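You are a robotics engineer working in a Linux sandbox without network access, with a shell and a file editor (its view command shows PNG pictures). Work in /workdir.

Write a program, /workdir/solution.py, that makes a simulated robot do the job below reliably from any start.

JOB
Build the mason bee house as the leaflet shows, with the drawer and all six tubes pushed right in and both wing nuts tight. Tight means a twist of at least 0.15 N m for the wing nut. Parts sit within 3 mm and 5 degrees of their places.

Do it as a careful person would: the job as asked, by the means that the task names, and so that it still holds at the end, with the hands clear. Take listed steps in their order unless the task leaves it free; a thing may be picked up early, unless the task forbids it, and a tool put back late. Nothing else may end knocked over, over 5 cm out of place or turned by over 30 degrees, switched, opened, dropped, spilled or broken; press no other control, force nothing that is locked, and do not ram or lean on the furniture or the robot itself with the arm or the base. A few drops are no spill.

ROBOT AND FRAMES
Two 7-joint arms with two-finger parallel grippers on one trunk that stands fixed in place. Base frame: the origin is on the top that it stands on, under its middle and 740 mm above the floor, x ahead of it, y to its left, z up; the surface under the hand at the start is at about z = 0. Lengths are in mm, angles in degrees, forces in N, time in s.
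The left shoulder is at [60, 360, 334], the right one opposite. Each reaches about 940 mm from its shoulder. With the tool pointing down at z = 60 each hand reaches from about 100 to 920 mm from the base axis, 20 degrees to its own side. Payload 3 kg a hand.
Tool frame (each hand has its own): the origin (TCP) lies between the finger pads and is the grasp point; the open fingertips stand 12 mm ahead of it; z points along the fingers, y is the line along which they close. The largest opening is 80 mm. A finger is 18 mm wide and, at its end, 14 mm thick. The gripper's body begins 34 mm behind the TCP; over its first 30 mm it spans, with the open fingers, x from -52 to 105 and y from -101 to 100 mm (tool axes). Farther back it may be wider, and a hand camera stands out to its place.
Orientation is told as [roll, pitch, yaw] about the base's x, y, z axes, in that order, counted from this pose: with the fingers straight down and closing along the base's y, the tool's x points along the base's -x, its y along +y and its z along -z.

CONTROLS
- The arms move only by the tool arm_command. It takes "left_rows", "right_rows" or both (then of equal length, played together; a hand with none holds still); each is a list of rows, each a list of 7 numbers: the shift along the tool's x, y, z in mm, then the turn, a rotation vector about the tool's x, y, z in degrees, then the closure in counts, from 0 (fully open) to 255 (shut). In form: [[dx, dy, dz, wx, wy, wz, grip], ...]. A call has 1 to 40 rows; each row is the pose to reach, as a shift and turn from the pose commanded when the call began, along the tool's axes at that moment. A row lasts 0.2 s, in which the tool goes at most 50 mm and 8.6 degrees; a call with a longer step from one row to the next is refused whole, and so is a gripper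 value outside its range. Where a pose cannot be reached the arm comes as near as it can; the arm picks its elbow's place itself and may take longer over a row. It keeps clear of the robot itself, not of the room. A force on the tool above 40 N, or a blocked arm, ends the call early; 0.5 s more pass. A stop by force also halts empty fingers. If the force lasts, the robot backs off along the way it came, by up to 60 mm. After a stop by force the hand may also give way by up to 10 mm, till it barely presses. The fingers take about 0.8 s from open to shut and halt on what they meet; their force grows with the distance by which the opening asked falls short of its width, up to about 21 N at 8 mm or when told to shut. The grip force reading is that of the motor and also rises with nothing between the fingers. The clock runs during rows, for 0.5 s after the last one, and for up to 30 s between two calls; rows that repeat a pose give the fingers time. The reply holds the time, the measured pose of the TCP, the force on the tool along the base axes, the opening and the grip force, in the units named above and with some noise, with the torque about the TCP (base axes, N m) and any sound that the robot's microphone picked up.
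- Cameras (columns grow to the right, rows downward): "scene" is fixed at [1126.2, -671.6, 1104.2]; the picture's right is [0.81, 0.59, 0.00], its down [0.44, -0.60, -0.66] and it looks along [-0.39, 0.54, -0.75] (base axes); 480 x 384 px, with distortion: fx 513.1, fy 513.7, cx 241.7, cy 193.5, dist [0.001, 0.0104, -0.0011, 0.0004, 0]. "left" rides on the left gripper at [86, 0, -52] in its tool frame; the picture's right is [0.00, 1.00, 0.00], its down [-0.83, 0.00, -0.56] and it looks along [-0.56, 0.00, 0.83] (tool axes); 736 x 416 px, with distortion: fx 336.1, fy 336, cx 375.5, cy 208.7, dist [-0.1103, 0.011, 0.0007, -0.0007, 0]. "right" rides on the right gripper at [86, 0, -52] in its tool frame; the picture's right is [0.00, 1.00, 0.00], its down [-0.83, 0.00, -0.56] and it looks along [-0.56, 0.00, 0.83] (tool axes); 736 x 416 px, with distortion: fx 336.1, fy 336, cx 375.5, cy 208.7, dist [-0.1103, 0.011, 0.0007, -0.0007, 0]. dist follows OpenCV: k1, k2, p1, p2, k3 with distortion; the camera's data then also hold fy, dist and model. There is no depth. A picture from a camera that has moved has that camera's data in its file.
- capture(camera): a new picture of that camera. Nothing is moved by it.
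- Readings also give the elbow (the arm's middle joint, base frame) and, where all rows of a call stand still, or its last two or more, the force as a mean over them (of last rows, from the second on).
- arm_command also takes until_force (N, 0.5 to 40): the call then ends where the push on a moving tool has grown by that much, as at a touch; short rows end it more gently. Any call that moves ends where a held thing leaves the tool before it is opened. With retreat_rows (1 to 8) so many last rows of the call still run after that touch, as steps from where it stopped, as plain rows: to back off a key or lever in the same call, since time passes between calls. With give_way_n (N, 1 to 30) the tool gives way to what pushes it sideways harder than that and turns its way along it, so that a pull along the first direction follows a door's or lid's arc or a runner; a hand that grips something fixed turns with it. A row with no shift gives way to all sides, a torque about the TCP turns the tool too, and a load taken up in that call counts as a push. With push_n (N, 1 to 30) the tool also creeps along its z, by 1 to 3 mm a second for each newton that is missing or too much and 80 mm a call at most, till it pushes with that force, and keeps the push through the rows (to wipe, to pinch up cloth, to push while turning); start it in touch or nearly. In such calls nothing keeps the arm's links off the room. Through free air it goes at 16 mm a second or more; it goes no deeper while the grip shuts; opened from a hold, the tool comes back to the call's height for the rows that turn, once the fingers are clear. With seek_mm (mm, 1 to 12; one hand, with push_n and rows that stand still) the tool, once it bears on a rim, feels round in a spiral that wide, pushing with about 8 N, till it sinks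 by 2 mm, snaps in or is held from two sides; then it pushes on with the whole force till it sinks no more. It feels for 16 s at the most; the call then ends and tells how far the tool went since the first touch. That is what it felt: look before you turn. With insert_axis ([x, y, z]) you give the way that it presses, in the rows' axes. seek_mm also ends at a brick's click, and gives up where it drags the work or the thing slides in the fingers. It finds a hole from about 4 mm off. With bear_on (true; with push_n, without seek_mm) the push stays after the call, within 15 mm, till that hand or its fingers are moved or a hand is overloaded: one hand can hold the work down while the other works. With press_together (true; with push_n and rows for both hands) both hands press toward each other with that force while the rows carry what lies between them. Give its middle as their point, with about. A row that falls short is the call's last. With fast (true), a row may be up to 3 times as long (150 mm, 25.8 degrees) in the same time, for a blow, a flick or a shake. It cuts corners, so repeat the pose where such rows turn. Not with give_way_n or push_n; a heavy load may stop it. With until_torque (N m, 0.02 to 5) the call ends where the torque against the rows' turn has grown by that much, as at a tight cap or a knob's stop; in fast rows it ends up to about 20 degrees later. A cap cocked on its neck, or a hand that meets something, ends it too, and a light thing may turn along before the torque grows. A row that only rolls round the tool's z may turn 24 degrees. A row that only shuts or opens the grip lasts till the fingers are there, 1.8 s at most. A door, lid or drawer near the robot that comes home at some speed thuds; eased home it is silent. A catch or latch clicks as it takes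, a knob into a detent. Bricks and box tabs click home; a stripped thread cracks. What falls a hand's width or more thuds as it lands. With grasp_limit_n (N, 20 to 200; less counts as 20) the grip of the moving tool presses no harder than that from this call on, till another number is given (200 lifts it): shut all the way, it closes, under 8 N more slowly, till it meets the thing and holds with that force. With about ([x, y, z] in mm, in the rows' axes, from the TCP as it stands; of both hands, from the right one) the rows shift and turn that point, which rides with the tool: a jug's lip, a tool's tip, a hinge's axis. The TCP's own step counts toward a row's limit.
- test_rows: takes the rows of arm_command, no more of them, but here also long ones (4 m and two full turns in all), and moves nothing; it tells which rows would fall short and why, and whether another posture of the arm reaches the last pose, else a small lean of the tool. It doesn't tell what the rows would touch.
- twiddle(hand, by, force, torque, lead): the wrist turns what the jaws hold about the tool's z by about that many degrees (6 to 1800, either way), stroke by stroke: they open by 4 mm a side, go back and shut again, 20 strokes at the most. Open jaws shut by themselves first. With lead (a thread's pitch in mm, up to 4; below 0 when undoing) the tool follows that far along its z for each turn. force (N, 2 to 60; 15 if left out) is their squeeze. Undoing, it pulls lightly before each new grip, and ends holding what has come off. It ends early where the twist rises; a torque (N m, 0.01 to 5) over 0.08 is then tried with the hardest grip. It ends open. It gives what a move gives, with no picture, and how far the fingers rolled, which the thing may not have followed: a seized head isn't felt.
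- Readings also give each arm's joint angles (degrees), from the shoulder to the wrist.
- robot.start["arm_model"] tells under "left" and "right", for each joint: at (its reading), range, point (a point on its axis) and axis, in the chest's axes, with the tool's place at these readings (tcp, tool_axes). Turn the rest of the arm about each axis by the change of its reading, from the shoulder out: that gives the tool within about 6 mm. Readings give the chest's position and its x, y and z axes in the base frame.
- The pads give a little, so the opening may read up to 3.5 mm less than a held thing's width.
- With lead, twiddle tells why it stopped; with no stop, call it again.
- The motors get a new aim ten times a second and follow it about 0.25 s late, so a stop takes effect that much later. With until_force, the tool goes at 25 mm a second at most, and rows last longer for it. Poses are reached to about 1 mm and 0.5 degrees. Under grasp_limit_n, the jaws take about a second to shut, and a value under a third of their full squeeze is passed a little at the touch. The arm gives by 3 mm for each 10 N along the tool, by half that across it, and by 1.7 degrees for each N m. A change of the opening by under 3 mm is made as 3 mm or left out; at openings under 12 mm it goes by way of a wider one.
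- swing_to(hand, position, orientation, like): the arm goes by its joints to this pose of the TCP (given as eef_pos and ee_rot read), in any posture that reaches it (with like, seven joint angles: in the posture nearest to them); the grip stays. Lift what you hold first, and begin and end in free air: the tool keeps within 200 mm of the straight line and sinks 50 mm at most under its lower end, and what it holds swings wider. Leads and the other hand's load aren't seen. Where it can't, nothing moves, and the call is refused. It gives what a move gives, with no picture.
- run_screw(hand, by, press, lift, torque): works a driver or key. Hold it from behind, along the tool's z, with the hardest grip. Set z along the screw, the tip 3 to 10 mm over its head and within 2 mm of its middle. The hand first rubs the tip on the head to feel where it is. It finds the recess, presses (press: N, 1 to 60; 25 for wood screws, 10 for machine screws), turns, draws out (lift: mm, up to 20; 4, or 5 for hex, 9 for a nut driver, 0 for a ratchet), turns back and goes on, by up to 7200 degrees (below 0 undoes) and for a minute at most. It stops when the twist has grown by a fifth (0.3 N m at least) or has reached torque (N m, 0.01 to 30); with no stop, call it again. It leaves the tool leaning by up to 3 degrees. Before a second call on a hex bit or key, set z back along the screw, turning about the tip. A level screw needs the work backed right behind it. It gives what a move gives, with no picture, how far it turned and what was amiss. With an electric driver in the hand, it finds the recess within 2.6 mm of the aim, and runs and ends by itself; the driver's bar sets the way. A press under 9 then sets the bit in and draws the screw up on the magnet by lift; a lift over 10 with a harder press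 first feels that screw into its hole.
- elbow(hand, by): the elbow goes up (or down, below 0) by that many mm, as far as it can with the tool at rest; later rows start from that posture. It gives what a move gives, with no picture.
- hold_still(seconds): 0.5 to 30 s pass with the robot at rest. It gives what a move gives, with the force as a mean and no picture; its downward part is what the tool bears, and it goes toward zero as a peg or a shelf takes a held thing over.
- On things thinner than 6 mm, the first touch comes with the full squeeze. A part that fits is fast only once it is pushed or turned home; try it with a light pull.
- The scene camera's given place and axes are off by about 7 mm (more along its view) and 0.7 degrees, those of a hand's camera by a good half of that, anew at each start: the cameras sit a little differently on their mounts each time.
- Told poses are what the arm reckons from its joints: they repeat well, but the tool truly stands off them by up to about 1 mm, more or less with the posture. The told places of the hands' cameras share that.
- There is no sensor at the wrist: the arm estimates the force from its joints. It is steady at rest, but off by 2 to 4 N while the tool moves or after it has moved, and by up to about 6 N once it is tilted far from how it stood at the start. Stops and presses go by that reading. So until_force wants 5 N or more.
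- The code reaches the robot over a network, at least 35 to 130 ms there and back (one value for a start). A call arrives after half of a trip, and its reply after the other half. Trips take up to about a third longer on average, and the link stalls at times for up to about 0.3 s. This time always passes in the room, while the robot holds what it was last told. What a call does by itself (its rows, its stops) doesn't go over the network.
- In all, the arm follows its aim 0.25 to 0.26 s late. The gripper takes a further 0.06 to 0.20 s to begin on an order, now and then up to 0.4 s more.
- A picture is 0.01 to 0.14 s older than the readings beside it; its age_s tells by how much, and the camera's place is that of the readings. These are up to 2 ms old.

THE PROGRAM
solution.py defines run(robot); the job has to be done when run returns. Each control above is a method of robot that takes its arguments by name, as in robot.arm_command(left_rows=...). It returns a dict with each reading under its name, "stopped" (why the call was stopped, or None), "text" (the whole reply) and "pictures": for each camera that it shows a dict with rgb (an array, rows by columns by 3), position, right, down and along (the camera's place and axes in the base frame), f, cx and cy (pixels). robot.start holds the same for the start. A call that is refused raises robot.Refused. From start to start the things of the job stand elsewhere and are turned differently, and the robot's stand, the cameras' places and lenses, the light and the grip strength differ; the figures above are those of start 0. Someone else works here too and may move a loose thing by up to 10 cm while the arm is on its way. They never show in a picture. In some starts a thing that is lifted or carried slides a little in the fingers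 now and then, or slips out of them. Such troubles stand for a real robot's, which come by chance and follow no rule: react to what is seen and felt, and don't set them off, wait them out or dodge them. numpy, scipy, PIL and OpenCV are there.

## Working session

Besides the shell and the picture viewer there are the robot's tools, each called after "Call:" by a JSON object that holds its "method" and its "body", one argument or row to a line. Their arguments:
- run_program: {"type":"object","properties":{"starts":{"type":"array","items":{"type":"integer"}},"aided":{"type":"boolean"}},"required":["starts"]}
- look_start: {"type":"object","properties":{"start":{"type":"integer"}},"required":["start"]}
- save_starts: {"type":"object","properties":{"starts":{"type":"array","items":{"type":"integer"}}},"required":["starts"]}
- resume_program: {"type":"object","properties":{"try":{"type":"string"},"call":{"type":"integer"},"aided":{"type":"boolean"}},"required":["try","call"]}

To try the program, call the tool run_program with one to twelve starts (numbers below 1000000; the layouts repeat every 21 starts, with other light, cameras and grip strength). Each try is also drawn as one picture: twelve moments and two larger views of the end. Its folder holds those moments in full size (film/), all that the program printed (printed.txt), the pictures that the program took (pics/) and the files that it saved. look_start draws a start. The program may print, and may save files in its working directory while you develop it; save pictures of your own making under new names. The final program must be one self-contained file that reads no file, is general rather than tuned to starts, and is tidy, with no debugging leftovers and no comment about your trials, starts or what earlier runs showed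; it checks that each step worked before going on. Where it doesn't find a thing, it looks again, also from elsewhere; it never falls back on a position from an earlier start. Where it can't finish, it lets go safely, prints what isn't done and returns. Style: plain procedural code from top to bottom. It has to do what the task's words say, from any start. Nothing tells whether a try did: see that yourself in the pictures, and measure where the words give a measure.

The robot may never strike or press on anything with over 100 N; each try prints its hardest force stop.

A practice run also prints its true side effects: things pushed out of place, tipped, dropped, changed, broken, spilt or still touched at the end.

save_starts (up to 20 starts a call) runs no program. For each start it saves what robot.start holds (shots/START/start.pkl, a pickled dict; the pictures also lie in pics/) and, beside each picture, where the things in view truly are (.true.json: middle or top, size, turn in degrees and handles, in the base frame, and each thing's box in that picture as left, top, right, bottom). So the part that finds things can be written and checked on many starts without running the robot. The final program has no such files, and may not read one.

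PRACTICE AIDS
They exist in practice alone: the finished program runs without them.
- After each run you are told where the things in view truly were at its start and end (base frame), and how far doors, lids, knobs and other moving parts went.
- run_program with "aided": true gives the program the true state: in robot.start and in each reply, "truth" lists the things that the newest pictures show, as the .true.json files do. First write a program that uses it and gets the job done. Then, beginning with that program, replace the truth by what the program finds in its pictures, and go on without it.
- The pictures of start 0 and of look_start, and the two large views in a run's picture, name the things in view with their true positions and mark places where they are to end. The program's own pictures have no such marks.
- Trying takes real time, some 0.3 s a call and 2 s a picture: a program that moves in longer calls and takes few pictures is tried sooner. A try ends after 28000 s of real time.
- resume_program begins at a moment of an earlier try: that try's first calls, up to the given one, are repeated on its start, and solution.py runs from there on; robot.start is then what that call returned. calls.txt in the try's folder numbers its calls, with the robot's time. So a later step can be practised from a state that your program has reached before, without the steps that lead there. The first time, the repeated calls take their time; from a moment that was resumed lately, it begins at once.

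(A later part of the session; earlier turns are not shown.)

```bash
cd /workdir && cat src/c_eye.py src/d_find.py
```

```text
# ---------------------------------------------------------------- pictures and edge fitting

CAMERA = shift(86, 0, -52)
CAMERA[:3, :3] = np.array([[0, 1, 0], [-0.8265, 0, -0.5629], [-0.5629, 0, 0.8265]]).T


def look(hand):
    """A picture of the hand's camera, with all that is needed to measure in it."""
    order("hold_still", seconds=0.5)
    picture = ROBOT["robot"].capture(camera=hand)["pictures"][hand]
    return make_view(hand, picture, tool_of(hand), gap_of(hand))


def make_view(hand, picture, tool, gap):
    light = cv2.GaussianBlur(np.sqrt(picture["rgb"].astype(np.float32) + 10), (0, 0), 0.8)
    tint = 2 * np.log(light[..., [0, 2]] / light[..., [1]])
    return {"hand": hand, "tool": tool, "gap": gap, "light": light, "tint": tint, "fields": {},
            "focus": np.array([picture["f"], picture["fy"]]), "centre": np.array([picture["cx"], picture["cy"]]),
            "dist": np.array(picture["dist"])}


def edge_field(view, blur):
    """The direction of the picture's edges, as twice their angle, with even faint ones at full strength."""
    if blur not in view["fields"]:
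        a, b = (cv2.Sobel(np.log(view["light"]), cv2.CV_32F, *axis) / 2 for axis in ((1, 0), (0, 1)))
        size = np.sqrt((a * a + b * b).sum(2)) + 1e-6
        doubled = np.dstack([(b * b - a * a).sum(2), -2 * (a * b).sum(2)])
        view["fields"][blur] = cv2.GaussianBlur(doubled * (np.minimum(size / 0.1, 1) / size ** 2)[..., None], (0, 0), blur)
    return view["fields"][blur]


def camera_of(view):
    return view["tool"] @ CAMERA @ MOUNT[view["hand"]]


def project(view, points):
    """The pixels at which points show. Those behind the camera or far aside fall outside the picture."""
    local = apply(inverse(camera_of(view)), points)
    x, y = np.moveaxis(local[..., :2] / np.maximum(local[..., 2:], 1e-3), -1, 0)
    k1, k2, p1, p2, k3 = view["dist"]
    r = np.minimum(x * x + y * y, 3)
    scale = 1 + r * (k1 + r * (k2 + r * k3))
    bent = [x * scale + 2 * p1 * x * y + p2 * (r + 2 * x * x), y * scale + p1 * (r + 2 * y * y) + 2 * p2 * x * y]
    return np.clip(np.stack(bent, -1) * view["focus"] + view["centre"], -1e4, 1e4)


def sample(image, pixels):
    pixels = pixels.astype(np.float32)
    return cv2.remap(image, pixels[..., 0], pixels[..., 1], cv2.INTER_LINEAR, borderMode=cv2.BORDER_REPLICATE)


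def in_picture(view, pixels, margin=4):
    return ((pixels > margin) & (pixels < np.array(view["light"].shape[1::-1]) - 1 - margin)).all(-1)


def hidden(points, eye, boxes, grow):
    """Which points the boxes hide from the eye."""
    way = eye - points
    way[np.abs(way) < 1e-9] = 1e-9
    a = (boxes[:, :, 0] - grow - points[:, None]) / way[:, None]
    b = (boxes[:, :, 1] + grow - points[:, None]) / way[:, None]
    enter, leave = np.minimum(a, b).max(2), np.maximum(a, b).min(2)
    return ((enter < leave) & (leave > 0) & (enter < 1)).any(1)


def own_edges(model, eye):
    """The edge points and directions that a shape shows to an eye, in the shape's frame."""
    points, ways = [model["points"]], [model["ways"]]
    for middle, axis, radius, half, bores in model["rods"]:
        along, sight = np.eye(3)[axis], eye - middle
        out = sight - along * sight[axis]
        near = min(radius / np.linalg.norm(out), 1)
        out /= np.linalg.norm(out)
        for side in (-1, 1):
            rim = middle + radius * (near * out + side * np.sqrt(1 - near ** 2) * np.cross(along, out))
            flank = line_edges([rim - along * (half - 1), rim + along * (half - 1)], min(3, half / 3))
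            ring, ring_ways = ring_edges(middle + side * half * along, axis, radius, 28)
            shown = ((ring - middle) @ out > near * radius) | (side * sight[axis] > half)
            points += [flank[0], ring[shown]]
            ways += [flank[1], ring_ways[shown]]
            for bore in bores if side * sight[axis] > half else ():
                ring, ring_ways = ring_edges(middle + side * half * along, axis, bore)
                points.append(ring)
                ways.append(ring_ways)
    for outline, outline_ways, half in model["plates"]:
        rim = ((np.cross((0, 1, 0), outline_ways) * (eye - outline)).sum(1) > 0) & (abs(eye[1]) < np.linalg.norm(eye) / 4)
        for side in (-1, 1):
            shown = rim | (side * eye[1] > half)
            points.append(outline[shown] + (0, side * half, 0))
            ways.append(outline_ways[shown])
    points, ways = np.vstack(points), np.vstack(ways)
    shown = ~hidden(points, eye, model["core"], -0.15)
    return points[shown], ways[shown]


def shown_edges(view, name, pose):
    """The edge points and directions of a thing at a pose that neither the fingers nor other things hide.

    The shell comes with the parts that are built in.
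    """
    eye = camera_of(view)[:3, 3]
    group = {name: pose, **{part: pose @ local for part, local in FITTED.items() if name == "shell"}}
    edges = []
    for owner, (part, at) in enumerate(group.items()):
        points, ways = own_edges(shape_of(part), apply(inverse(at), eye))
        edges.append(np.c_[apply(at, points), ways @ at[:3, :3].T, np.full(len(points), owner)])
    edges = np.vstack(edges)
    edges = edges[in_picture(view, project(view, edges[:, :3]))]
    covers = [(view["tool"], finger_boxes(view["gap"]), 0.8, -1)] if name != "pads" else []
    covers += [(at, shape_of(n)["solid"], -0.4, owner) for owner, (n, at) in enumerate(group.items()) if len(group) > 1]
    covers += [(at, shape_of(n)["solid"], -0.4, -1) for n, at in PLACE.items() if n not in group and n not in BOARDS]
    covers += [(view["tool"] @ grasp, shape_of(n)["solid"], 0.5, -1) for hand, (n, grasp) in HELD.items()
               if n != name and hand == view["hand"]]
    for at, boxes, grow, owner in covers:
        back = inverse(at)
        edges = edges[(edges[:, 6] == owner) | ~hidden(apply(back, edges[:, :3]), apply(back, eye), boxes, grow)]
    return edges[:, :3], edges[:, 3:6]


def match_edges(view, name, pose, reach):
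    """For each shown edge point: how far off the picture's edge lies, how strong it is, and that offset's slope."""
    points, ways = shown_edges(view, name, pose)
    pixels = project(view, points)
    along = project(view, points + ways) - pixels
    length = np.linalg.norm(along, axis=1)
    keep = length > 0.25
    if keep.sum() < 4:
        return np.zeros((0, 3)), np.zeros(0), np.zeros(0), np.zeros((0, 3))
    points, pixels, along = points[keep], pixels[keep], along[keep] / length[keep, None]
    across = np.c_[-along[:, 1], along[:, 0]]
    steps = np.arange(-reach - 1.5, reach + 1.6, 0.5)
    cuts = pixels[:, None] + steps[:, None] * across[:, None]
    profile = sum(sample(view["light"], cuts + a * along[:, None]) for a in (-1.5, 0, 1.5))
    contrast = 2 * np.linalg.norm(profile[:, 2:] - profile[:, :-2], axis=2) / profile.mean((1, 2))[:, None]
    steps = steps[1:-1]
    peak = (contrast[:, 1:-1] >= contrast[:, 2:]) & (contrast[:, 1:-1] > contrast[:, :-2])
    merit = peak * np.sqrt(contrast[:, 1:-1]) * np.exp(-0.7 * (steps[1:-1] / reach) ** 2)
    best, row = merit.argmax(1) + 1, np.arange(len(points))
    a, b, c = contrast[row, best - 1], contrast[row, best], contrast[row, best + 1]
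    offset = steps[best] + 0.5 * np.clip(0.5 * (a - c) / np.minimum(a - 2 * b + c, -1e-9), -1, 1)
    slope = np.stack([((project(view, points + 0.1 * e) - pixels) * across).sum(1) / 0.1 for e in np.eye(3)], 1)
    return points, offset, np.where(merit.max(1) > 0, b, 0), slope


def leverage(points, slope, pose):
    """How shifts and turns of a frame, along its own axes, move edge points across the picture."""
    return np.hstack([slope @ pose[:3, :3], np.radians(np.cross(points - pose[:3, 3], slope)) @ pose[:3, :3]])


def adjust(views, poses, freedom, reaches, cameras=(), pads=False):
    """Moves things, and the named hands' cameras on their mounts, till their edges meet those in the pictures.

    freedom tells how far each of a thing's three shifts and three turns may be expected to be off.
    With pads, the borders of the fully open fingers' pads count too, which sets the cameras right at close range.
    """
    names, poses = list(poses), dict(poses)
    stiffness = 1 / np.r_[np.tile(freedom, len(names)), np.tile([4, 4, 7, 0.4, 0.4, 0.4], len(cameras))] ** 2
    total = np.zeros(len(stiffness))
    for reach in reaches:
        slopes, offsets, weights = [], [], []
        for view in views:
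            for i, (name, pose) in enumerate([*poses.items()] + [("pads", view["tool"])] * pads):
                points, offset, contrast, slope = match_edges(view, name, pose, reach)
                rows = np.zeros((len(points), len(total)))
                if name in poses:
                    rows[:, 6 * i:6 * i + 6] = leverage(points, slope, pose @ shift(*shape_of(name)["middle"]))
                if view["hand"] in cameras:
                    k = 6 * (len(names) + cameras.index(view["hand"]))
                    rows[:, k:k + 6] = -leverage(points, slope, camera_of(view))
                slopes.append(rows)
                offsets.append(offset)
                weights.append(np.clip((contrast - 0.02) / 0.13, 0, 1))
        slopes, offsets, weights = np.vstack(slopes), np.concatenate(offsets), np.concatenate(weights)
        step = np.zeros(len(total))
        for scale in np.geomspace(reach / 2, max(0.5, reach / 6), 5):
            trust = weights / (1 + ((offsets - slopes @ step) / scale) ** 2)
            step = np.linalg.solve(slopes.T @ (slopes * trust[:, None]) + np.diag(stiffness),
                                   slopes.T @ (trust * offsets) - stiffness * total)
        total += step
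        moves = [shift(*s[:3]) @ turn(*s[3:]) for s in step.reshape(-1, 6)]
        for name, move in zip(names, moves):
            middle = shift(*shape_of(name)["middle"])
            poses[name] = poses[name] @ middle @ move @ inverse(middle)
        for hand, move in zip(cameras, moves[len(names):]):
            MOUNT[hand] = MOUNT[hand] @ move
    return poses


def agreement(views, name, pose):
    """The share of a thing's shown edge points that lie on an edge of the pictures; 0 if hardly any show."""
    met = [(np.abs(offset) < 1.1) * np.clip(contrast / 0.08, 0, 1) * (contrast > 0.03)
           for _, offset, contrast, _ in (match_edges(view, name, pose, 3) for view in views)]
    met = np.concatenate(met)
    return met.mean() if len(met) > 25 else 0.0


STANDING = (10, 10, 0.3, 0.1, 0.1, 10)
LOOSE = (10, 10, 5, 5, 5, 10)
FREEDOM = {"shell": STANDING, "tube board": STANDING, "roof board": STANDING, "leaflet": (10, 10, 10, 1, 5, 5)}


def fit(views, name, pose, freedom=STANDING, reaches=(8, 5, 3, 2, 2)):
    pose = adjust(views, {name: pose}, freedom, reaches)[name]
    return pose, agreement(views, name, pose)


def alignment(view, points, ways, offsets, blur):
    """How well some edges run along those of the picture, for each of some shifts."""
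    if len(points) < 25:
        return np.zeros(len(offsets))
    angles = 2 * np.arctan2(*(project(view, points + ways) - project(view, points)).T[::-1])
    pixels = project(view, points + offsets[:, None])
    met = (sample(edge_field(view, blur), pixels) * np.c_[np.cos(angles), np.sin(angles)]).sum(2)
    return (met * in_picture(view, pixels, 1)).mean(1)


def sweep(view, name, pose, count=4):
    """The poses, up to 24 mm and 8 degrees from a given one, at which a standing thing best suits a picture."""
    points, ways = shown_edges(view, name, pose)
    if len(points) < 25:
        return []
    chosen = np.linspace(0, len(points) - 1, min(len(points), 160)).astype(int)
    middle, steps, yaws = points.mean(0), np.arange(-24, 24.1, 1.5), np.arange(-8, 8.1, 1)
    offsets = np.array([(x, y, 0) for x in steps for y in steps])
    turns = [flat(*middle, yaw) @ shift(*-middle) for yaw in yaws]
    scores = np.array([alignment(view, apply(turned, points[chosen]), ways[chosen] @ turned[:3, :3].T, offsets, 2)
                       for turned in turns])
    poses = []
    for _ in range(count):
        i, j = np.unravel_index(scores.argmax(), scores.shape)
        poses.append(shift(*offsets[j]) @ turns[i] @ pose)
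        scores[max(i - 2, 0):i + 3, np.linalg.norm(offsets - offsets[j], axis=1) < 4] = -1
    return poses


def view_pose(turned, target, distance):
    """The tool's pose, turned like the one given, that has the target a little above the middle of its picture."""
    pose = turned.copy()
    pose[:3, 3] = target - turned[:3, :3] @ apply(CAMERA, (0, -0.12 * distance, distance))
    return pose


# ---------------------------------------------------------------- finding things
# A thing is sought by its level edges and its colours, in plans that the pictures give of these levels.

CELL = 2.5
ORANGE, PALE, BROWN = (0.38, -0.44), (0.22, -0.3), (0.27, -0.3)      # log(red / green), log(blue / green)
GREEN, YELLOW, BLUE = (-0.39, -0.3), (0.23, -1.15), (-0.25, 0.16)


def patch(xs, ys, z):
    return np.array([(x, y, z) for x in xs for y in ys], float)


# kind -> height of its origin at rest, the turn after which it looks the same, levels of its edges, its colours
LOOKS = {
    "shell": (0, 360, (135,), [(ORANGE, patch((-70, 70), range(-70, 80, 20), 135)),
                               (ORANGE, patch(range(-50, 51, 20), (76,), 135))]),
    "roof": (8, 180, (10, 25.5), [(GREEN, patch((-80, -40, 40, 80), (-85, -40, 40, 85), 10))]),
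    "block": (7, 180, (66, 83.2), [(PALE, patch((-52, -25, 25, 52), (-42, -15, 15, 42), 66))]),
    "drawer": (7, 360, (23.8, 25.6), [(YELLOW, patch(range(-50, 51, 10), (-26.5,), 25.6)),
                                      (PALE, patch(range(-50, 51, 20), (46,), 23.8))]),
    "guard": (8, 180, (87,), [(GREEN, patch(range(-60, 61, 8), (0,), 87))]),
    "tube": (22.5, 180, (0,), [(BROWN, patch((-2, 2), range(-55, 56, 10), 0))]),
    "tube board": (0, 180, (7.5,), [(BLUE, patch((-95, -30, 30, 95), (-145, -70, 0, 70, 145), 7.5))]),
    "roof board": (0, 180, (7.5,), [(BLUE, patch((-110, -40, 40, 110), (-150, -70, 0, 70, 150), 7.5))]),
    "leaflet": (0, 360, (0, 87.4, 167.8), [(GREEN, patch((80, 100, 120), (13, 23, 33), 44))]),
}
RECLINED = turn(-28, 0, 0)


def table_tint(views):
    """The tint of the brighter, nearly white part of what the views show of the work area."""
    spots = patch(range(250, 600, 8), range(-450, 450, 8), 0)
    tints = []
    for view in views:
        pixels = project(view, spots)
        pixels = pixels[None, in_picture(view, pixels)]
        tint, light = sample(view["tint"], pixels)[0], sample(view["light"], pixels)[0, :, 1]
        plain = np.abs(tint).max(1) < 0.27
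        tints.append(tint[plain & (light > np.median(light[plain]))])
    return np.median(np.vstack(tints), 0)


def free_pixels(view, names=(), grow=2):
    """Where the picture shows neither the fingers, nor what they hold, nor the named things."""
    mask = np.full(view["light"].shape[:2], 255, np.uint8)
    covers = [(view["tool"], finger_boxes(view["gap"]))] + [(PLACE[n], shape_of(n)["solid"]) for n in names]
    if view["hand"] in HELD:
        name, grasp = HELD[view["hand"]]
        covers.append((view["tool"] @ grasp, shape_of(name)["solid"]))
    for pose, boxes in covers:
        for box in boxes:
            points = apply(pose, skin([box + [-grow, grow]], 40))
            points = points[apply(inverse(camera_of(view)), points)[:, 2] > 10]
            if len(points):
                cv2.fillConvexPoly(mask, cv2.convexHull(project(view, points).astype(np.int32)), 0)
    return (cv2.erode(mask, np.ones((5, 5)), borderValue=0) > 0).astype(np.float32)


def plan_grid(centre, reach):
    steps = [np.arange(-int(r / CELL), int(r / CELL) + 1) * CELL + c for c, r in zip(centre, reach)]
    return np.stack(np.meshgrid(*steps, [0.0], indexing="ij"), -1)[:, :, 0]


def plan_of(views, masks, grid, height, measure):
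    """The mean over the views of what a measure gives on a level, seen from above."""
    total, count = 0, 0.3
    for view, mask in zip(views, masks):
        pixels = project(view, grid + (0, 0, height))
        shown = sample(mask, pixels)[..., None]
        total, count = total + shown * measure(view, pixels), count + shown
    return (total / count).astype(np.float32)


def edge_measure(view, pixels):
    """The edges' strength and direction, the latter as twice their angle."""
    plan = np.log(sample(view["light"], pixels))
    a, b = (cv2.Sobel(plan, cv2.CV_32F, *axis) / 2 for axis in ((0, 1), (1, 0)))
    size = np.sqrt((a * a + b * b).sum(2)) + 1e-6
    doubled = np.dstack([(b * b - a * a).sum(2), -2 * (a * b).sum(2)])
    return doubled * (np.minimum(size / 0.2, 1) / size ** 2)[..., None]


def likeness(tint, colour):
    return np.exp(-0.5 * ((tint - colour) ** 2).sum(-1) / (0.05 + 0.16 * np.linalg.norm(colour)) ** 2)


def candidates(views, name, centre, reach, count, rest=None):
    """The likeliest poses of a thing that stands within reach of a centre, best first."""
    kind = kind_of(name)
    usual, period, levels, colours = LOOKS[kind]
    rest = usual if rest is None else rest
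    stance = RECLINED if kind == "leaflet" else np.eye(4)
    points, ways = own_edges(SHAPES[kind], apply(inverse(stance), (0, 0, 1e4)))
    points, ways = apply(stance, points), ways @ stance[:3, :3].T
    level = np.abs(points[:, 2:] - levels)
    chosen = ((level.min(1) < 0.3) & (np.abs(ways[:, 2]) < 0.1)).nonzero()[0]
    chosen = chosen[np.linspace(0, len(chosen) - 1, 70).astype(int)]
    points, level = points[chosen], level[chosen].argmin(1)
    angles = np.degrees(np.arctan2(ways[chosen, 1], ways[chosen, 0]))
    rim = int(np.linalg.norm(points[:, :2], axis=1).max() / CELL) + 3
    grid = plan_grid(centre, np.add(reach, rim * CELL))
    house = ("shell", *FITTED) if name in ("shell", *FITTED) else ()
    covers = [n for n in PLACE if n != name and n not in BOARDS + TUBES + NUTS + house]
    masks = [free_pixels(view, covers, -2) for view in views]
    edges = []
    for height in levels:
        field = cv2.GaussianBlur(plan_of(views, masks, grid, rest + height, edge_measure), (0, 0), 0.8)
        edges.append([field @ np.float32([np.cos(a), np.sin(a)]) for a in np.radians(np.arange(0, 360, 20))])
    paints = [plan_of(views, masks, grid, rest + spots[0, 2],
                      lambda v, pixels: likeness(sample(v["tint"], pixels) - WHITE[v["hand"]], colour)[..., None])[..., 0]
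              for colour, spots in colours]
    rows, columns = np.array(grid.shape[:2]) - 2 * rim
    best, best_yaw = np.full((rows, columns), -9, np.float32), np.zeros((rows, columns))
    painted = np.vstack([spots for _, spots in colours])
    for yaw in range(0, period, 3):
        layers = [[edges[k][int(round((a + yaw) / 10)) % 18] for k, a in zip(level, angles)],
                  [paint for paint, (_, spots) in zip(paints, colours) for _ in spots]]
        score = 0
        for weight, plans, spots in zip((1, 0.5), layers, (points, painted)):
            votes = np.zeros((rows, columns), np.float32)
            for plan, (i, j) in zip(plans, np.round(apply(turn(0, 0, yaw), spots)[:, :2] / CELL).astype(int) + rim):
                votes += plan[i:i + rows, j:j + columns]
            score = score + weight * votes / len(spots)
        best_yaw[score > best] = yaw
        best = np.maximum(best, score)
    found = []
    for _ in range(count):
        i, j = np.unravel_index(best.argmax(), best.shape)
        found.append((flat(*grid[i + rim, j + rim, :2], rest, best_yaw[i, j]) @ stance, best[i, j]))
        best[max(i - 5, 0):i + 6, max(j - 5, 0):j + 6] = -9
    return found


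def clutter(view, mask):
    """Where the picture has sharp edges of all directions close together, apart from those of the boards."""
    mask = mask.copy()
    for name in BOARDS:
        rims = apply(PLACE[name], box_edges(shape_of(name)["boxes"], 2)[0])
        for x, y in project(view, rims).astype(int):
            cv2.circle(mask, (x, y), 2, 0, -1)
    a, b = (cv2.Sobel(np.log(view["light"]), cv2.CV_32F, *axis) / 2 for axis in ((1, 0), (0, 1)))
    size = np.sqrt((a * a + b * b).sum(2)) + 1e-6
    weight = mask * np.clip((size - 0.06) / 0.2, 0, 1) / size ** 2
    width = view["focus"][0] * 7 / camera_of(view)[2, 3]
    xx, xy, yy = (cv2.GaussianBlur(part.sum(2) * weight, (0, 0), width) for part in (a * a, a * b, b * b))
    return (xx + yy - np.hypot(xx - yy, 2 * xy)) * width / 6


def nut_spots(views, centre, reach, count, margin):
    """Places where something small lies on a board or within a margin of one, the most striking first."""
    grid = plan_grid(centre, reach)
    masks = [free_pixels(view, [n for n in PLACE if n not in BOARDS], 3) for view in views]
    for view, mask in zip(views, masks):
        view["clutter"] = clutter(view, mask)
    score = plan_of(views, masks, grid, 10, lambda v, pixels: np.sqrt(sample(v["clutter"], pixels).clip(0))[..., None])
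    score = cv2.GaussianBlur(score, (0, 0), 1)
    near = [(np.abs(apply(inverse(PLACE[name]), grid)[..., :2]) < shape_of(name)["high"][:2] + margin).all(2)
            for name in BOARDS]
    score[~(near[0] | near[1])] = 0
    for hand in HANDS:
        score[np.linalg.norm(grid[..., :2] - ROBOT[hand]["points"][0, :2], axis=2) < 150] = 0
    spots = []
    for _ in range(count):
        i, j = np.unravel_index(score.argmax(), score.shape)
        spots.append(grid[i, j] + (0, 0, ground_at(grid[i, j])))
        score[np.linalg.norm(grid - grid[i, j], axis=2) < 24] = 0
    return spots


def hole_darkness(views, pose):
    """How much darker the block's holes are than the wood between them, if it has this pose."""
    darkness = []
    for view in views:
        sight = apply(inverse(pose), camera_of(view)[:3, 3]) - (0, -50, 33)
        spots = [project(view, apply(pose, np.add(HOLES, (aside, 0, 0)))) for aside in (0, 15)]
        shown = sample(free_pixels(view, [n for n in PLACE if n != "block" and n not in BOARDS], -3), spots[0][None])[0] > 0.5
        if -sight[1] > 0.12 * np.linalg.norm(sight) and shown.sum() > 2:
            hole, wood = (sample(view["light"], pixels[None, shown]).mean() for pixels in spots)
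            darkness.append(np.log(wood / hole))
    return np.median(darkness) if darkness else None


def ground_at(spot):
    """The height of the table or the board at a spot."""
    on = [(np.abs(apply(inverse(PLACE[name]), spot)[..., :2]) < shape_of(name)["high"][:2]).all(-1) for name in BOARDS]
    return 8.0 * (on[0] | on[1])


def resting(views, name, pose):
    """Fits a thing's pose. If it lies level at a height where things rest, it is taken to be exactly there."""
    if name in TUBES:
        racked = "rack" not in PLACE or (np.abs(apply(inverse(PLACE["rack"]), pose[:3, 3])[:2] + (0, 88)) < (92, 30)).all()
        return fit(views, name, flat(*pose[:2, 3], 22.5 if racked else ground_at(pose[:3, 3]) + 6.5, yaw_of(pose)))
    pose, score = fit(views, name, pose, FREEDOM.get(name, LOOSE))
    for height in (0, 8):
        if lean_of(pose) < 1.5 and abs(pose[2, 3] - height) < 3.5:
            return fit(views, name, flat(*pose[:2, 3], height, yaw_of(pose)), reaches=(3, 2))
    return pose, score


def find(views, name, centre, reach):
    """Looks for a thing in the views and notes its pose. Tells whether it was found."""
    fits = []
    starts = candidates(views, name, centre, reach, 12 if name in TUBES else 3) if views else []
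    if views and name in TUBES and SLOTS:
        starts += candidates(views, name, centre, reach, 8, rest=11)
    for pose, _ in starts:
        pose, score = resting(views, name, pose)
        twins = [apply(inverse(PLACE[n]), pose[:3, 3]) for n in TUBES if name in TUBES and n != name and n in PLACE]
        if all((np.abs(twin) > (10, 100, 20)).any() for twin in twins):
            fits.append((score, pose))
    score, pose = max(fits, key=lambda entry: entry[0], default=(0, None))
    if score < 0.55:
        return False
    if name == "block":
        front, back = hole_darkness(views, pose), hole_darkness(views, pose @ turn(0, 0, 180))
        if front is None and back is None:
            return False
        if (0.1 if front is None else front) < (0.1 if back is None else back):
            pose = resting(views, name, pose @ turn(0, 0, 180))[0]
    put(name, pose)
    return True


def laid(height, roll, pitch):
    return shift(0, 0, height) @ turn(0, roll, 0) @ turn(pitch, 0, 0) @ shift(0, 0, -8.5)


LYING = laid(6.9, 0, 90)
# How a nut can rest: upright, on its hub, rolled onto a wing or tipped onto both.
# With each go the turn after which it looks the same and its freedom.
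STANCES = ([(np.eye(4), 180, (2, 2, 1, 0.3, 0.3, 8))]
           + [(laid(6.9, roll, 90), 360, (2, 0.7, 2, 1, 8, 2)) for roll in (0, -18, 18)]
           + [(laid(6.1, 0, 123), 360, (2, 1, 2, 2, 6, 4))])


def nut_scores(views, name, pose, offsets):
    """How well a nut's outline meets the pictures' edges, for each of some shifts of a pose."""
    total = np.zeros(len(offsets))
    for view in views:
        points, ways = shown_edges(view, name, pose)
        if len(points):
            pixels = project(view, points)
            angles = 2 * np.arctan2(*(project(view, points + ways) - pixels).T[::-1])
            moved = project(view, points.mean(0) + offsets) - project(view, points.mean(0))
            blur = 0.7 if apart(camera_of(view), pose)[0] > 160 else 1.1
            met = sample(edge_field(view, blur), pixels + moved[:, None]) * np.c_[np.cos(angles), np.sin(angles)]
            total += met.sum((1, 2)) / max(len(points), 115)
    return total / len(views)


def nut_at(views, name, spot, reach, rises=(0,)):
    """Tells whether a nut shows near a spot, or some heights above it, and notes its pose.

    One that doesn't stand is noted as lying level on its hub. A faint match counts only where the nut was seen before.
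    """
    steps = np.linspace(-reach, reach, min(2 * reach + 1, 101))
    offsets = np.vstack([patch(steps, steps, z) for z in rises])
    twins = [middle_of(twin) for twin in NUTS if twin != name and twin in PLACE]
    for twin in twins:
        offsets = offsets[np.linalg.norm(spot + offsets - twin, axis=1) > 16]
    if spot[2] < 20 and len(views) > 1:
        grounds = [ground_at(spot + offsets + (x, y, 0)) for x in (-9, 9) for y in (-9, 9)]
        offsets = np.vstack([offsets[(np.min(grounds, 0) <= z) & (np.max(grounds, 0) >= z)] + (0, 0, z - spot[2])
                             for z in (0, 8)])
    fits = []
    for stance, period, freedom in STANCES:
        starts = []
        for yaw in range(0, period, 10):
            scores = nut_scores(views, name, flat(*spot, yaw) @ stance, offsets)
            starts.append((scores.max(), flat(*spot + offsets[scores.argmax()], yaw) @ stance))
        for _, start in sorted(starts, key=lambda entry: -entry[0])[:3]:
            pose = adjust(views, {name: start}, freedom, (3, 2, 2))[name]
            if all(np.linalg.norm(apply(pose, (0, 0, 8.5)) - twin) > 13 for twin in twins):
                fits.append((nut_scores(views, name, pose, np.zeros((1, 3)))[0] * agreement(views, name, pose), pose))
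    score, pose = max(fits, key=lambda entry: entry[0], default=(0, np.eye(4)))
    upright = lean_of(pose) < 45
    x, y, z = apply(pose, (0, 0, 8.5)) - (0, 0, 8.5 if upright else 6.9)
    yaw = yaw_of(pose) if upright else np.degrees(np.arctan2(pose[0, 2], -pose[1, 2]))
    pose = flat(x, y, z if z > 20 else 8 * (z > 4), yaw) @ (np.eye(4) if upright else LYING)
    if score > 0.19:
        put(name, pose)
    return score > 0.1 and name in PLACE and apart(pose, PLACE[name])[0] < 3.5
```

```bash
cd /workdir && cat src/e_plan.py
```

```text
# ---------------------------------------------------------------- planning

BLOCK_HOME = shift(0, 19.5, 47.7)
HOMES = {"drawer": shift(0, -52.5, 11.7), "block": BLOCK_HOME, "guard": shift(0, -71.7, 47.7), "roof": shift(0, -6, 136)}
TUBE_HOMES = [shift(x, -15, z - 0.7) for x, _, z in HOLES]      # in the block's frame, the lower row first


def grasps(width, opening, points, turns):
    """Grasps: the tool's pose in the thing's frame, the width between the pads and the opening to come with."""
    return [(shift(*point) @ aimed(*angles), width, opening) for angles in turns for point in points]


ACROSS, ALONG = ((0, 0), (180, 0)), ((90, 0), (-90, 0))
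GRASPS = {
    "shell": grasps(12, 34, [(x, 76.5, 118) for x in (0, 15, -15)], ACROSS)
    + grasps(12, 26, [(x, 76.5, 128) for x in (25, -25)], ACROSS),
    "drawer": grasps(7, 17, [(19, -26.5, 24)], ACROSS[:1]) + grasps(7, 17, [(-19, -26.5, 24)], ACROSS[1:]),
    "block": grasps(17.8, 38, [(0, 0, 80)], ALONG) + grasps(17.8, 38, [(0, 15, 80), (0, -15, 80)], ALONG)
    + grasps(17.8, 38, [(0, 0, 83)], [(heading, lean) for lean in (-20, -42) for heading in (90, -90)]),
    "guard": grasps(6, 26, [(0, 0, 84), (20, 0, 84), (-20, 0, 84)], ACROSS),
    "roof": grasps(20, 40, [(0, 0, 24), (0, 20, 24), (0, -20, 24)], ALONG),
    "tube": grasps(13, 19, [(0, -59.5, 3)], [(90, 33), (90, 26), (90, 40)]),
}
MOVING_GRASPS = {
    "drawer": grasps(7, 17, [(19, -26.5, 24), (-19, -26.5, 24)], ACROSS)
    + grasps(5.1, 15, [(-57.2, 10, 24), (57.2, 10, 24)], ALONG) + grasps(5.2, 15, [(0, 45.8, 24)], ACROSS),
    "block": GRASPS["block"] + grasps(17.8, 38, [(0, 0, 83)], [(heading, lean) for lean in (20, 42) for heading in (90, -90)]),
    "tube": grasps(13, 19, [(0, y, 7) for y in (0, 15, -15, 35, -35)], ALONG)
    + grasps(13, 19, [(0, y, 14.3) for y in (0, 30, -30)], ALONG),
}

# kind -> where it begins to enter the house and where it is let go, as shifts from its home
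WAYS = {"drawer": ((0, -78.5, 1.8), (0, -29, 0.6)), "block": ((0, 0, 87.5), (0, 0, 0)),
        "guard": ((0, 0, 87.5), (0, 0, 0)), "roof": ((0, 0, 20), (0, 0, -1)), "tube": ((0, -95, 0.9), (0, -37, 0.7))}
# kind -> the point that is pushed on, and the leans of the tool that can do it
PUSHES = {"drawer": ((0, -48.5, 13), (35, 25, 45)), "tube": ((0, -60, 0), (58, 65))}
FINGER_EDGE = shift(9, 0, 12)
# kind -> how far from home a part's farthest corner may seem to be
SLACK = {"drawer": 1.5, "tube": 1.3, "block": 2.5, "guard": 2.8, "roof": 5.5}


def put(name, pose):
    """Notes where a thing is. The shell and the parts that are built in go together."""
    if name in FITTED:
        name, pose = "shell", pose @ inverse(FITTED[name])
    PLACE[name] = pose
    if name == "shell":
        PLACE.update({part: pose @ local for part, local in FITTED.items()})


def without(name, test, *arguments, **options):
    """What a test gives if a thing is out of the way."""
    stood = PLACE.pop(name)
    result = test(*arguments, **options)
    PLACE[name] = stood
    return result


def hands_for(name):
    """The hands, the one whose shoulder is nearer to the thing first."""
    return sorted(HANDS, key=lambda hand: np.linalg.norm(ROBOT[hand]["points"][0] - middle_of(name)))


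def floor_of(name):
    """The height of what a nut rests on."""
    lowest = apply(PLACE[name], (0, 0, 8.5))[2] - 7.5
    return min((0, 8, apply(PLACE["roof"], (0, 0, 10))[2]), key=lambda level: abs(level - lowest))


def pinch(name, point, heading, lean, above=0):
    """The tool's pose in a nut's frame that has a point between the pads and the fingertips just clear of the floor."""
    pose = aimed(heading, lean)
    height = floor_of(name) + above + 1.4 + np.abs(pose[2, :3]) @ FINGER_EDGE[:3, 3]
    pose[:3, 3] = point + pose[:3, 2] * (height - point[2]) / pose[2, 2]
    return inverse(PLACE[name]) @ pose


def hub_grasps(name):
    hub = apply(PLACE[name], (0, 0, 4.6))
    return [(pinch(name, hub, yaw_of(PLACE[name]) + side, 0, 0.8), 12.6, 30) for side in (0, 180)]


def wing_grasps(name):
    """Grasps of a nut by the tips of its wings. That of a lying nut has the camera above when the nut is stood up."""
    pose = PLACE[name]
    turns = [(yaw_of(pose) + side, 0) for side in (90, -90)]
    if lean_of(pose) > 45:
        turns = [(np.degrees(np.arctan2(pose[1, 2], pose[0, 2])), lean) for lean in (0, -10)]
    return [(pinch(name, apply(pose, (0, 0, 13)), *angles), 33, 42) for angles in turns]


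def nut_grasps(name):
    """The grasps with which a nut can be stood up."""
    return wing_grasps(name) + (hub_grasps(name) if lean_of(PLACE[name]) < 45 else [])


def nut_pinches(name, turns, stances):
    """Grasps round a nut's middle, turned by some angles from its wings. A stance is height, lean and shift."""
    middle, yaw = apply(PLACE[name], (0, 0, 7.5)), yaw_of(PLACE[name])
    return [(pinch(name, apply(flat(*middle, yaw + angle), (aside + lean / 8, 0, 0)), yaw + angle, lean, above),
             12, 42 if angle % 180 else 30) for above, lean, aside in stances for angle in turns]


def moving_grasps(name):
    """Grasps that do for moving a thing aside."""
    if name not in NUTS:
        return MOVING_GRASPS.get(kind_of(name), GRASPS[kind_of(name)])
    return nut_pinches(name, (0, 180, 90, -90, 105, -75, 75, -105), ((0, 0, 0), (0, -22, 0), (0, 0, 5), (0, 0, -5)))


def rough_grasps(name):
    """Grasps that may get a nut out of a cramped spot, though it turns in them or they take it above a board's edge."""
    stances = [(above, lean, aside) for above, aside in ((0, 0), (0, 5), (0, -5), (8, 0)) for lean in (0, -25, 25, 45)]
    return nut_pinches(name, sorted(range(0, 360, 15), key=lambda angle: abs(wrap(4 * angle))), stances)


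def takings(name, options, hands=None):
    """The hands and grasps by which a thing can be taken, each with the pose that the thing is then said to have."""
    for hand in hands or hands_for(name):
        poses = [PLACE[name]]
        if name in TUBES:
            way = poses[0][:3, 1] * np.sign(poses[0][:3, 1] @ (ROBOT[hand]["points"][0] - poses[0][:3, 3]))
            level = flat(*poses[0][:3, 3], np.degrees(np.arctan2(-way[0], way[1]))) @ turn(np.degrees(way[2]), 0, 0)
            poses = [level, level @ turn(0, 0, 180)] if options is GRASPS["tube"] else poses
        for pose in poses:
            for grasp in options:
                if passable(hand, [raised(pose @ grasp[0], 55), pose @ grasp[0]], grasp[2], (name,)):
                    yield hand, grasp, pose


def way_in(name):
    """The direction in which a part goes in, in its own frame."""
    return np.array([0, 1, 0] if kind_of(name) in PUSHES else [0, 0, -1])


def on_way(name, home, depth):
    """The part's pose when it has entered the house by so much."""
    return PLACE["shell"] @ home @ shift(*WAYS[kind_of(name)][0] + depth * way_in(name))


def way_of(name, home):
    """The part's poses clear of the house and where it is let go."""
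    return on_way(name, home, -40 if name in TUBES else -16), PLACE["shell"] @ home @ shift(*WAYS[kind_of(name)][1])


def plan_part(name, home, spare=5, hands=None):
    """A taking with which the part can also be built in, or None."""
    way = way_of(name, home)
    if load_room(name, way[0], ("shell", *FITTED, *BOARDS)) < 5 + spare / 2:
        return None
    for hand, grasp, pose in takings(name, GRASPS[kind_of(name)], hands):
        if without(name, passable, hand, [at @ grasp[0] for at in way], grasp[2], ("shell",), spare):
            return hand, grasp, pose
    return None


def best_plan(name, home):
    """As plan_part, by the nearer hand if it has some room to spare."""
    plans = (plan_part(name, home, spare, [hand]) for spares in ((9, 5), (2,)) for hand in hands_for(name) for spare in spares)
    return next(filter(None, plans), None)


def plan_push(name, home, hands=HANDS, spare=5):
    """A hand, and its pose when its shut fingers have pushed the part home, or None."""
    point, leans = PUSHES[kind_of(name)]
    end = PLACE["shell"] @ home @ shift(*point) @ shift(-0.12 * home[0, 3], 0, 0)
    back = shift(*end[:3, 1] * (WAYS[kind_of(name)][1][1] - 15))
    for hand in hands:
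        for lean in leans:
            pose = end @ aimed(90, lean) @ inverse(FINGER_EDGE)
            if without(name, passable, hand, [back @ pose, pose], 0, spare=spare):
                return hand, pose
    return None


def plan_backing(hand, home, postures, spare=4):
    """The pose in which a hand's shut fingers stand behind the shell, in line with the push on a part, or None."""
    for height in home[2, 3] + np.array([10, 30]):
        for lean in (55, 42, 68):
            for aside in (0, 25, -25, 50, -50):
                edge = shift(home[0, 3], 83.5 + 13.5 * abs(np.sin(np.radians(aside))), np.clip(height, 45, 122))
                pose = PLACE["shell"] @ edge @ aimed(aside - 90, lean) @ inverse(FINGER_EDGE)
                if all(passable(hand, [pose @ shift(0, 0, -25), pose], 0, ("shell", *FITTED), spare, other_joints=joints)
                       for joints in postures):
                    return pose
    return None


def drawer_goes_in(spare):
    return goes_in("drawer", HOMES["drawer"], spare)


def supposing(homes, drift, test, *arguments):
    """What a test gives once some more parts are built in and the house has been pushed back by so much."""
    places, fitted = dict(PLACE), dict(FITTED)
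    FITTED.update({**homes, **fitted})
    put("shell", PLACE["shell"] @ shift(0, drift, 0))
    result = test(*arguments)
    for table, before in ((PLACE, places), (FITTED, fitted)):
        table.clear()
        table.update(before)
    return result


def goes_in(name, home, spare):
    """Whether a part is built in or can be. A tube may be tight, so the other hand has to get behind the house."""
    if name in FITTED:
        return True
    plan = plan_part(name, home, spare)
    if plan is None or kind_of(name) not in PUSHES:
        return plan is not None
    push = plan_push(name, home, (plan[0], other(plan[0])), spare)
    return bool(push) and (name == "drawer" or plan_backing(other(push[0]), home, [solve(*push)], spare / 2) is not None)


def in_reach(name, ways, grips=moving_grasps):
    """Whether a thing can be taken in so many ways."""
    return len(list(islice(takings(name, grips(name)), ways))) == ways


def stud_in_reach(stud, spare):
    return any(plan_turning(stud, hand, spare) for hand in HANDS)


def averted(pose):
    """By how much the shell's front is turned away from the tubes' board."""
    x, y, _ = apply(inverse(pose), PLACE["tube board"][:3, 3])
    return abs(np.degrees(np.arctan2(x, -y)))


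def rest_goes_in(spare):
    """Whether all the parts after the drawer can be built in where the shell stands, which gives way to the pushes."""
    end = PLACE["shell"] @ BLOCK_HOME @ shift(0, -75, 18) @ aimed(90, 58)
    if spare > 3 and averted(PLACE["shell"]) > 50 or solve(hands_for(TUBES[5])[0], end, spare=spare) is None:
        return False
    done, far = {"drawer": HOMES["drawer"]}, 20 + spare
    for name, home, drift in [("block", BLOCK_HOME, 0), (TUBES[0], BLOCK_HOME @ TUBE_HOMES[0], 0),
                              (TUBES[5], BLOCK_HOME @ TUBE_HOMES[2], far), ("guard", HOMES["guard"], far),
                              ("roof", HOMES["roof"], far)]:
        if not supposing(done, drift, goes_in, name, home, spare):
            return False
        if name == "guard" and not all(supposing(done, 8, in_reach, nut, spare // 4 * 2, rough_grasps)
                                       for nut in NUTS if nut in PLACE):
            return False
        done[name] = home
    return all(supposing(done, 15, stud_in_reach, stud, spare // 2) for stud in STUDS)


def off_site(name):
    """Whether a thing is out of the space between the boards, where the house is built."""
    frame = inverse(PLACE["tube board"])
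    x, y, _ = apply(frame, middle_of(name))
    return x * np.sign(apply(frame, middle_of("roof board"))[0]) < 100 or abs(y) > 180


def too_heavy(name):
    """Whether a thing is part of the house, and that has become too heavy to be lifted."""
    return "block" in FITTED and name in ("shell", *FITTED)


def house_room(step):
    """The room round the house after a shift."""
    return min(load_room(part, step @ PLACE[part], ("shell", *FITTED)) for part in ("shell", *FITTED))


def slides(name):
    """The poses of a part of the house to which the whole can be slid, short of the table's edge, the nearer ones first."""
    frame, found = inverse(PLACE["tube board"]), []
    least, edge = np.clip(house_room(np.eye(4)) - 1, 0.5, 6), min((frame @ PLACE[name])[1, 3] - 5, -60)
    for way in range(0, 360, 20):
        for twist in (0, 0.25, -0.25, 1, -1):
            for length in range(12, 160, 12):
                goal = shift(*apply(turn(0, 0, way), (length, 0, 0))) @ PLACE[name] @ turn(0, 0, twist * length)
                if abs(twist * length) > 60 or (frame @ goal)[1, 3] < edge or house_room(goal @ inverse(PLACE[name])) < least:
                    break
                found.append((length * (1 + abs(twist)), goal))
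    return [goal for _, goal in sorted(found, key=lambda entry: entry[0])]


def free_places(name):
    """Poses on and between the boards where a thing has room, the roomier and nearer ones first.

    Once the drawer is in, the shell had best face the tubes, with room behind it.
    """
    if too_heavy(name):
        return slides(name)
    if name in TUBES:
        empty = [slot for slot in SLOTS if distances(slot[None, :3, 3], (name,))[0] > 10]
        return sorted((slot @ turn(0, 0, yaw) for slot in empty for yaw in (0, 180)), key=lambda at: sum(apart(PLACE[name], at)))
    stance = np.eye(4)
    if name in NUTS:
        stance = shift(*-PLACE[name][:2, 3], -floor_of(name)) @ PLACE[name]
    frame = PLACE["tube board"]
    corners = np.vstack([apply(inverse(frame) @ PLACE[board], shape_of(board)["points"]) for board in BOARDS])
    body = apply(stance, shape_of(name)["skin"])
    low, high = body.min(0), body.max(0)
    foot = patch(*[np.linspace(a, b, int((b - a) / 12) + 2) for a, b in zip(low[:2], high[:2])], 7)
    edge = max(20, 0.9 * (high - low)[:2].min() / 2)
    skip = (name, *FITTED) if name == "shell" else (name,)
    found = []
    for spot in apply(frame, patch(*[np.arange(a + edge, b - edge, 17) for a, b in
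                                     zip(corners.min(0)[:2], corners.max(0)[:2])], 0)):
        ground = ground_at(spot)
        if distances(np.array([[*spot[:2], ground + 7]]), skip + BOARDS * bool(ground))[0] < edge:
            continue
        for yaw in range(0, 360, 15 if name == "shell" else 30):
            pose = flat(*spot[:2], ground, yaw_of(frame) + yaw)
            room = distances(apply(pose, foot), skip + BOARDS * bool(ground)).min()
            if room > 9 and (ground_at(apply(pose, foot * 1.05)) == ground).all():
                moved, turned = apart(PLACE[name], pose @ stance)
                if name == "shell" and FITTED:
                    moved, turned = moved / 2, 4 * averted(pose)
                    room = distances(apply(pose @ shift(0, 22, 0), foot), skip).min()
                found.append((moved + 0.3 * turned - 4 * min(room, 30), pose @ stance))
    return [pose for _, pose in sorted(found, key=lambda entry: entry[0])]


def plan_move(name, goal, options):
    """One of some takings, and a height at which a thing can be moved to a pose with it, or None."""
    way = [between(PLACE[name], goal, share) for share in np.linspace(0, 1, 31)]
    for lift in (0,) if too_heavy(name) else (10, 19, 33, 48, 108):
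        if not lift or min(load_room(name, raised(pose, lift - 3), FITTED if name == "shell" else ()) for pose in way) > 5:
            for hand, grasp, _ in options:
                tools = [raised(pose, max(lift - 3, 0)) @ grasp[0] for pose in way[::3]] + [goal @ grasp[0]]
                if without(name, passable, hand, tools, grasp[2]):
                    return hand, grasp, lift
            return None
    return None


def plan_place(name, need, grips):
    """A pose of a thing at which a need is met, with the move by one of some grasps that takes it there, or None."""
    start = PLACE[name]
    options = list(islice(takings(name, grips), 12))
    places = free_places(name) if options else []
    for spare, goals in ((14, places[:80]), (8, places[:700]), (3, places[:200])):
        for goal in goals:
            put(name, goal)
            fine = need(spare)
            put(name, start)
            move = fine and plan_move(name, goal, options)
            if move:
                return goal, *move
    return None


STUDS = shift(-68, 0, 10), shift(68, 0, 10)                             # in the roof's frame
LEDGES = [shift(x, y, 10) for x in (-62, 62) for y in (-67, 67)]        # where a nut can be stood on the roof


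def plan_standing(name, spare=5):
    """A taking with which a nut can be stood on the roof, and its pose there, or None."""
    for hand, grasp, _ in takings(name, nut_grasps(name)):
        goals = [PLACE["roof"] @ ledge @ turn(0, 0, yaw) for ledge in LEDGES for yaw in range(0, 360, 15)]
        goals = [goal for goal in goals if without(name, hand_room, goal @ grasp[0], grasp[2]) > 3.5]
        for need in (20, spare):
            for goal in goals:
                if without(name, passable, hand, [raised(goal, 45) @ grasp[0], goal @ grasp[0]], grasp[2], spare=need):
                    return hand, grasp, goal
    return None


def steadyings(hand, stud, postures, spare):
    """The poses in which a hand's shut fingers rest on the roof, across from a stud and clear of the other arm."""
    for lean in (55, 42, 68, 30):
        for y in (-72, 72):
            spot = PLACE["roof"] @ shift(-stud[0, 3], y, 10)
            for aside in (0, 30, -30, 60, -60):
                pose = spot @ aimed(np.degrees(np.arctan2(-y, stud[0, 3])) + aside, lean) @ shift(9, 0, -12)
                if all(passable(hand, [raised(pose, 25), pose], 0, ("roof", "shell"), spare, other_joints=joints)
                       for joints in postures):
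                    yield pose


def plan_turning(stud, hand, spare=5):
    """The pose from which a hand can turn a nut by half a turn while the other steadies the house, and its postures."""
    for heading in range(0, 360, 20):
        start = PLACE["roof"] @ stud @ shift(0, 0, 17) @ aimed(heading, 0)
        sweep = [start @ turn(0, 0, angle) for angle in range(0, 181, 45)]
        if passable(hand, [raised(start, 45)] + sweep, 42, NUTS, spare + 5):
            postures = follow(hand, start, sweep[2], solve(hand, start))
            postures = postures and postures + (follow(hand, sweep[2], sweep[4], postures[-1]) or [])
            if postures and next(steadyings(other(hand), stud, postures[::6], spare), None) is not None:
                return start, postures[::6]
    return None
```

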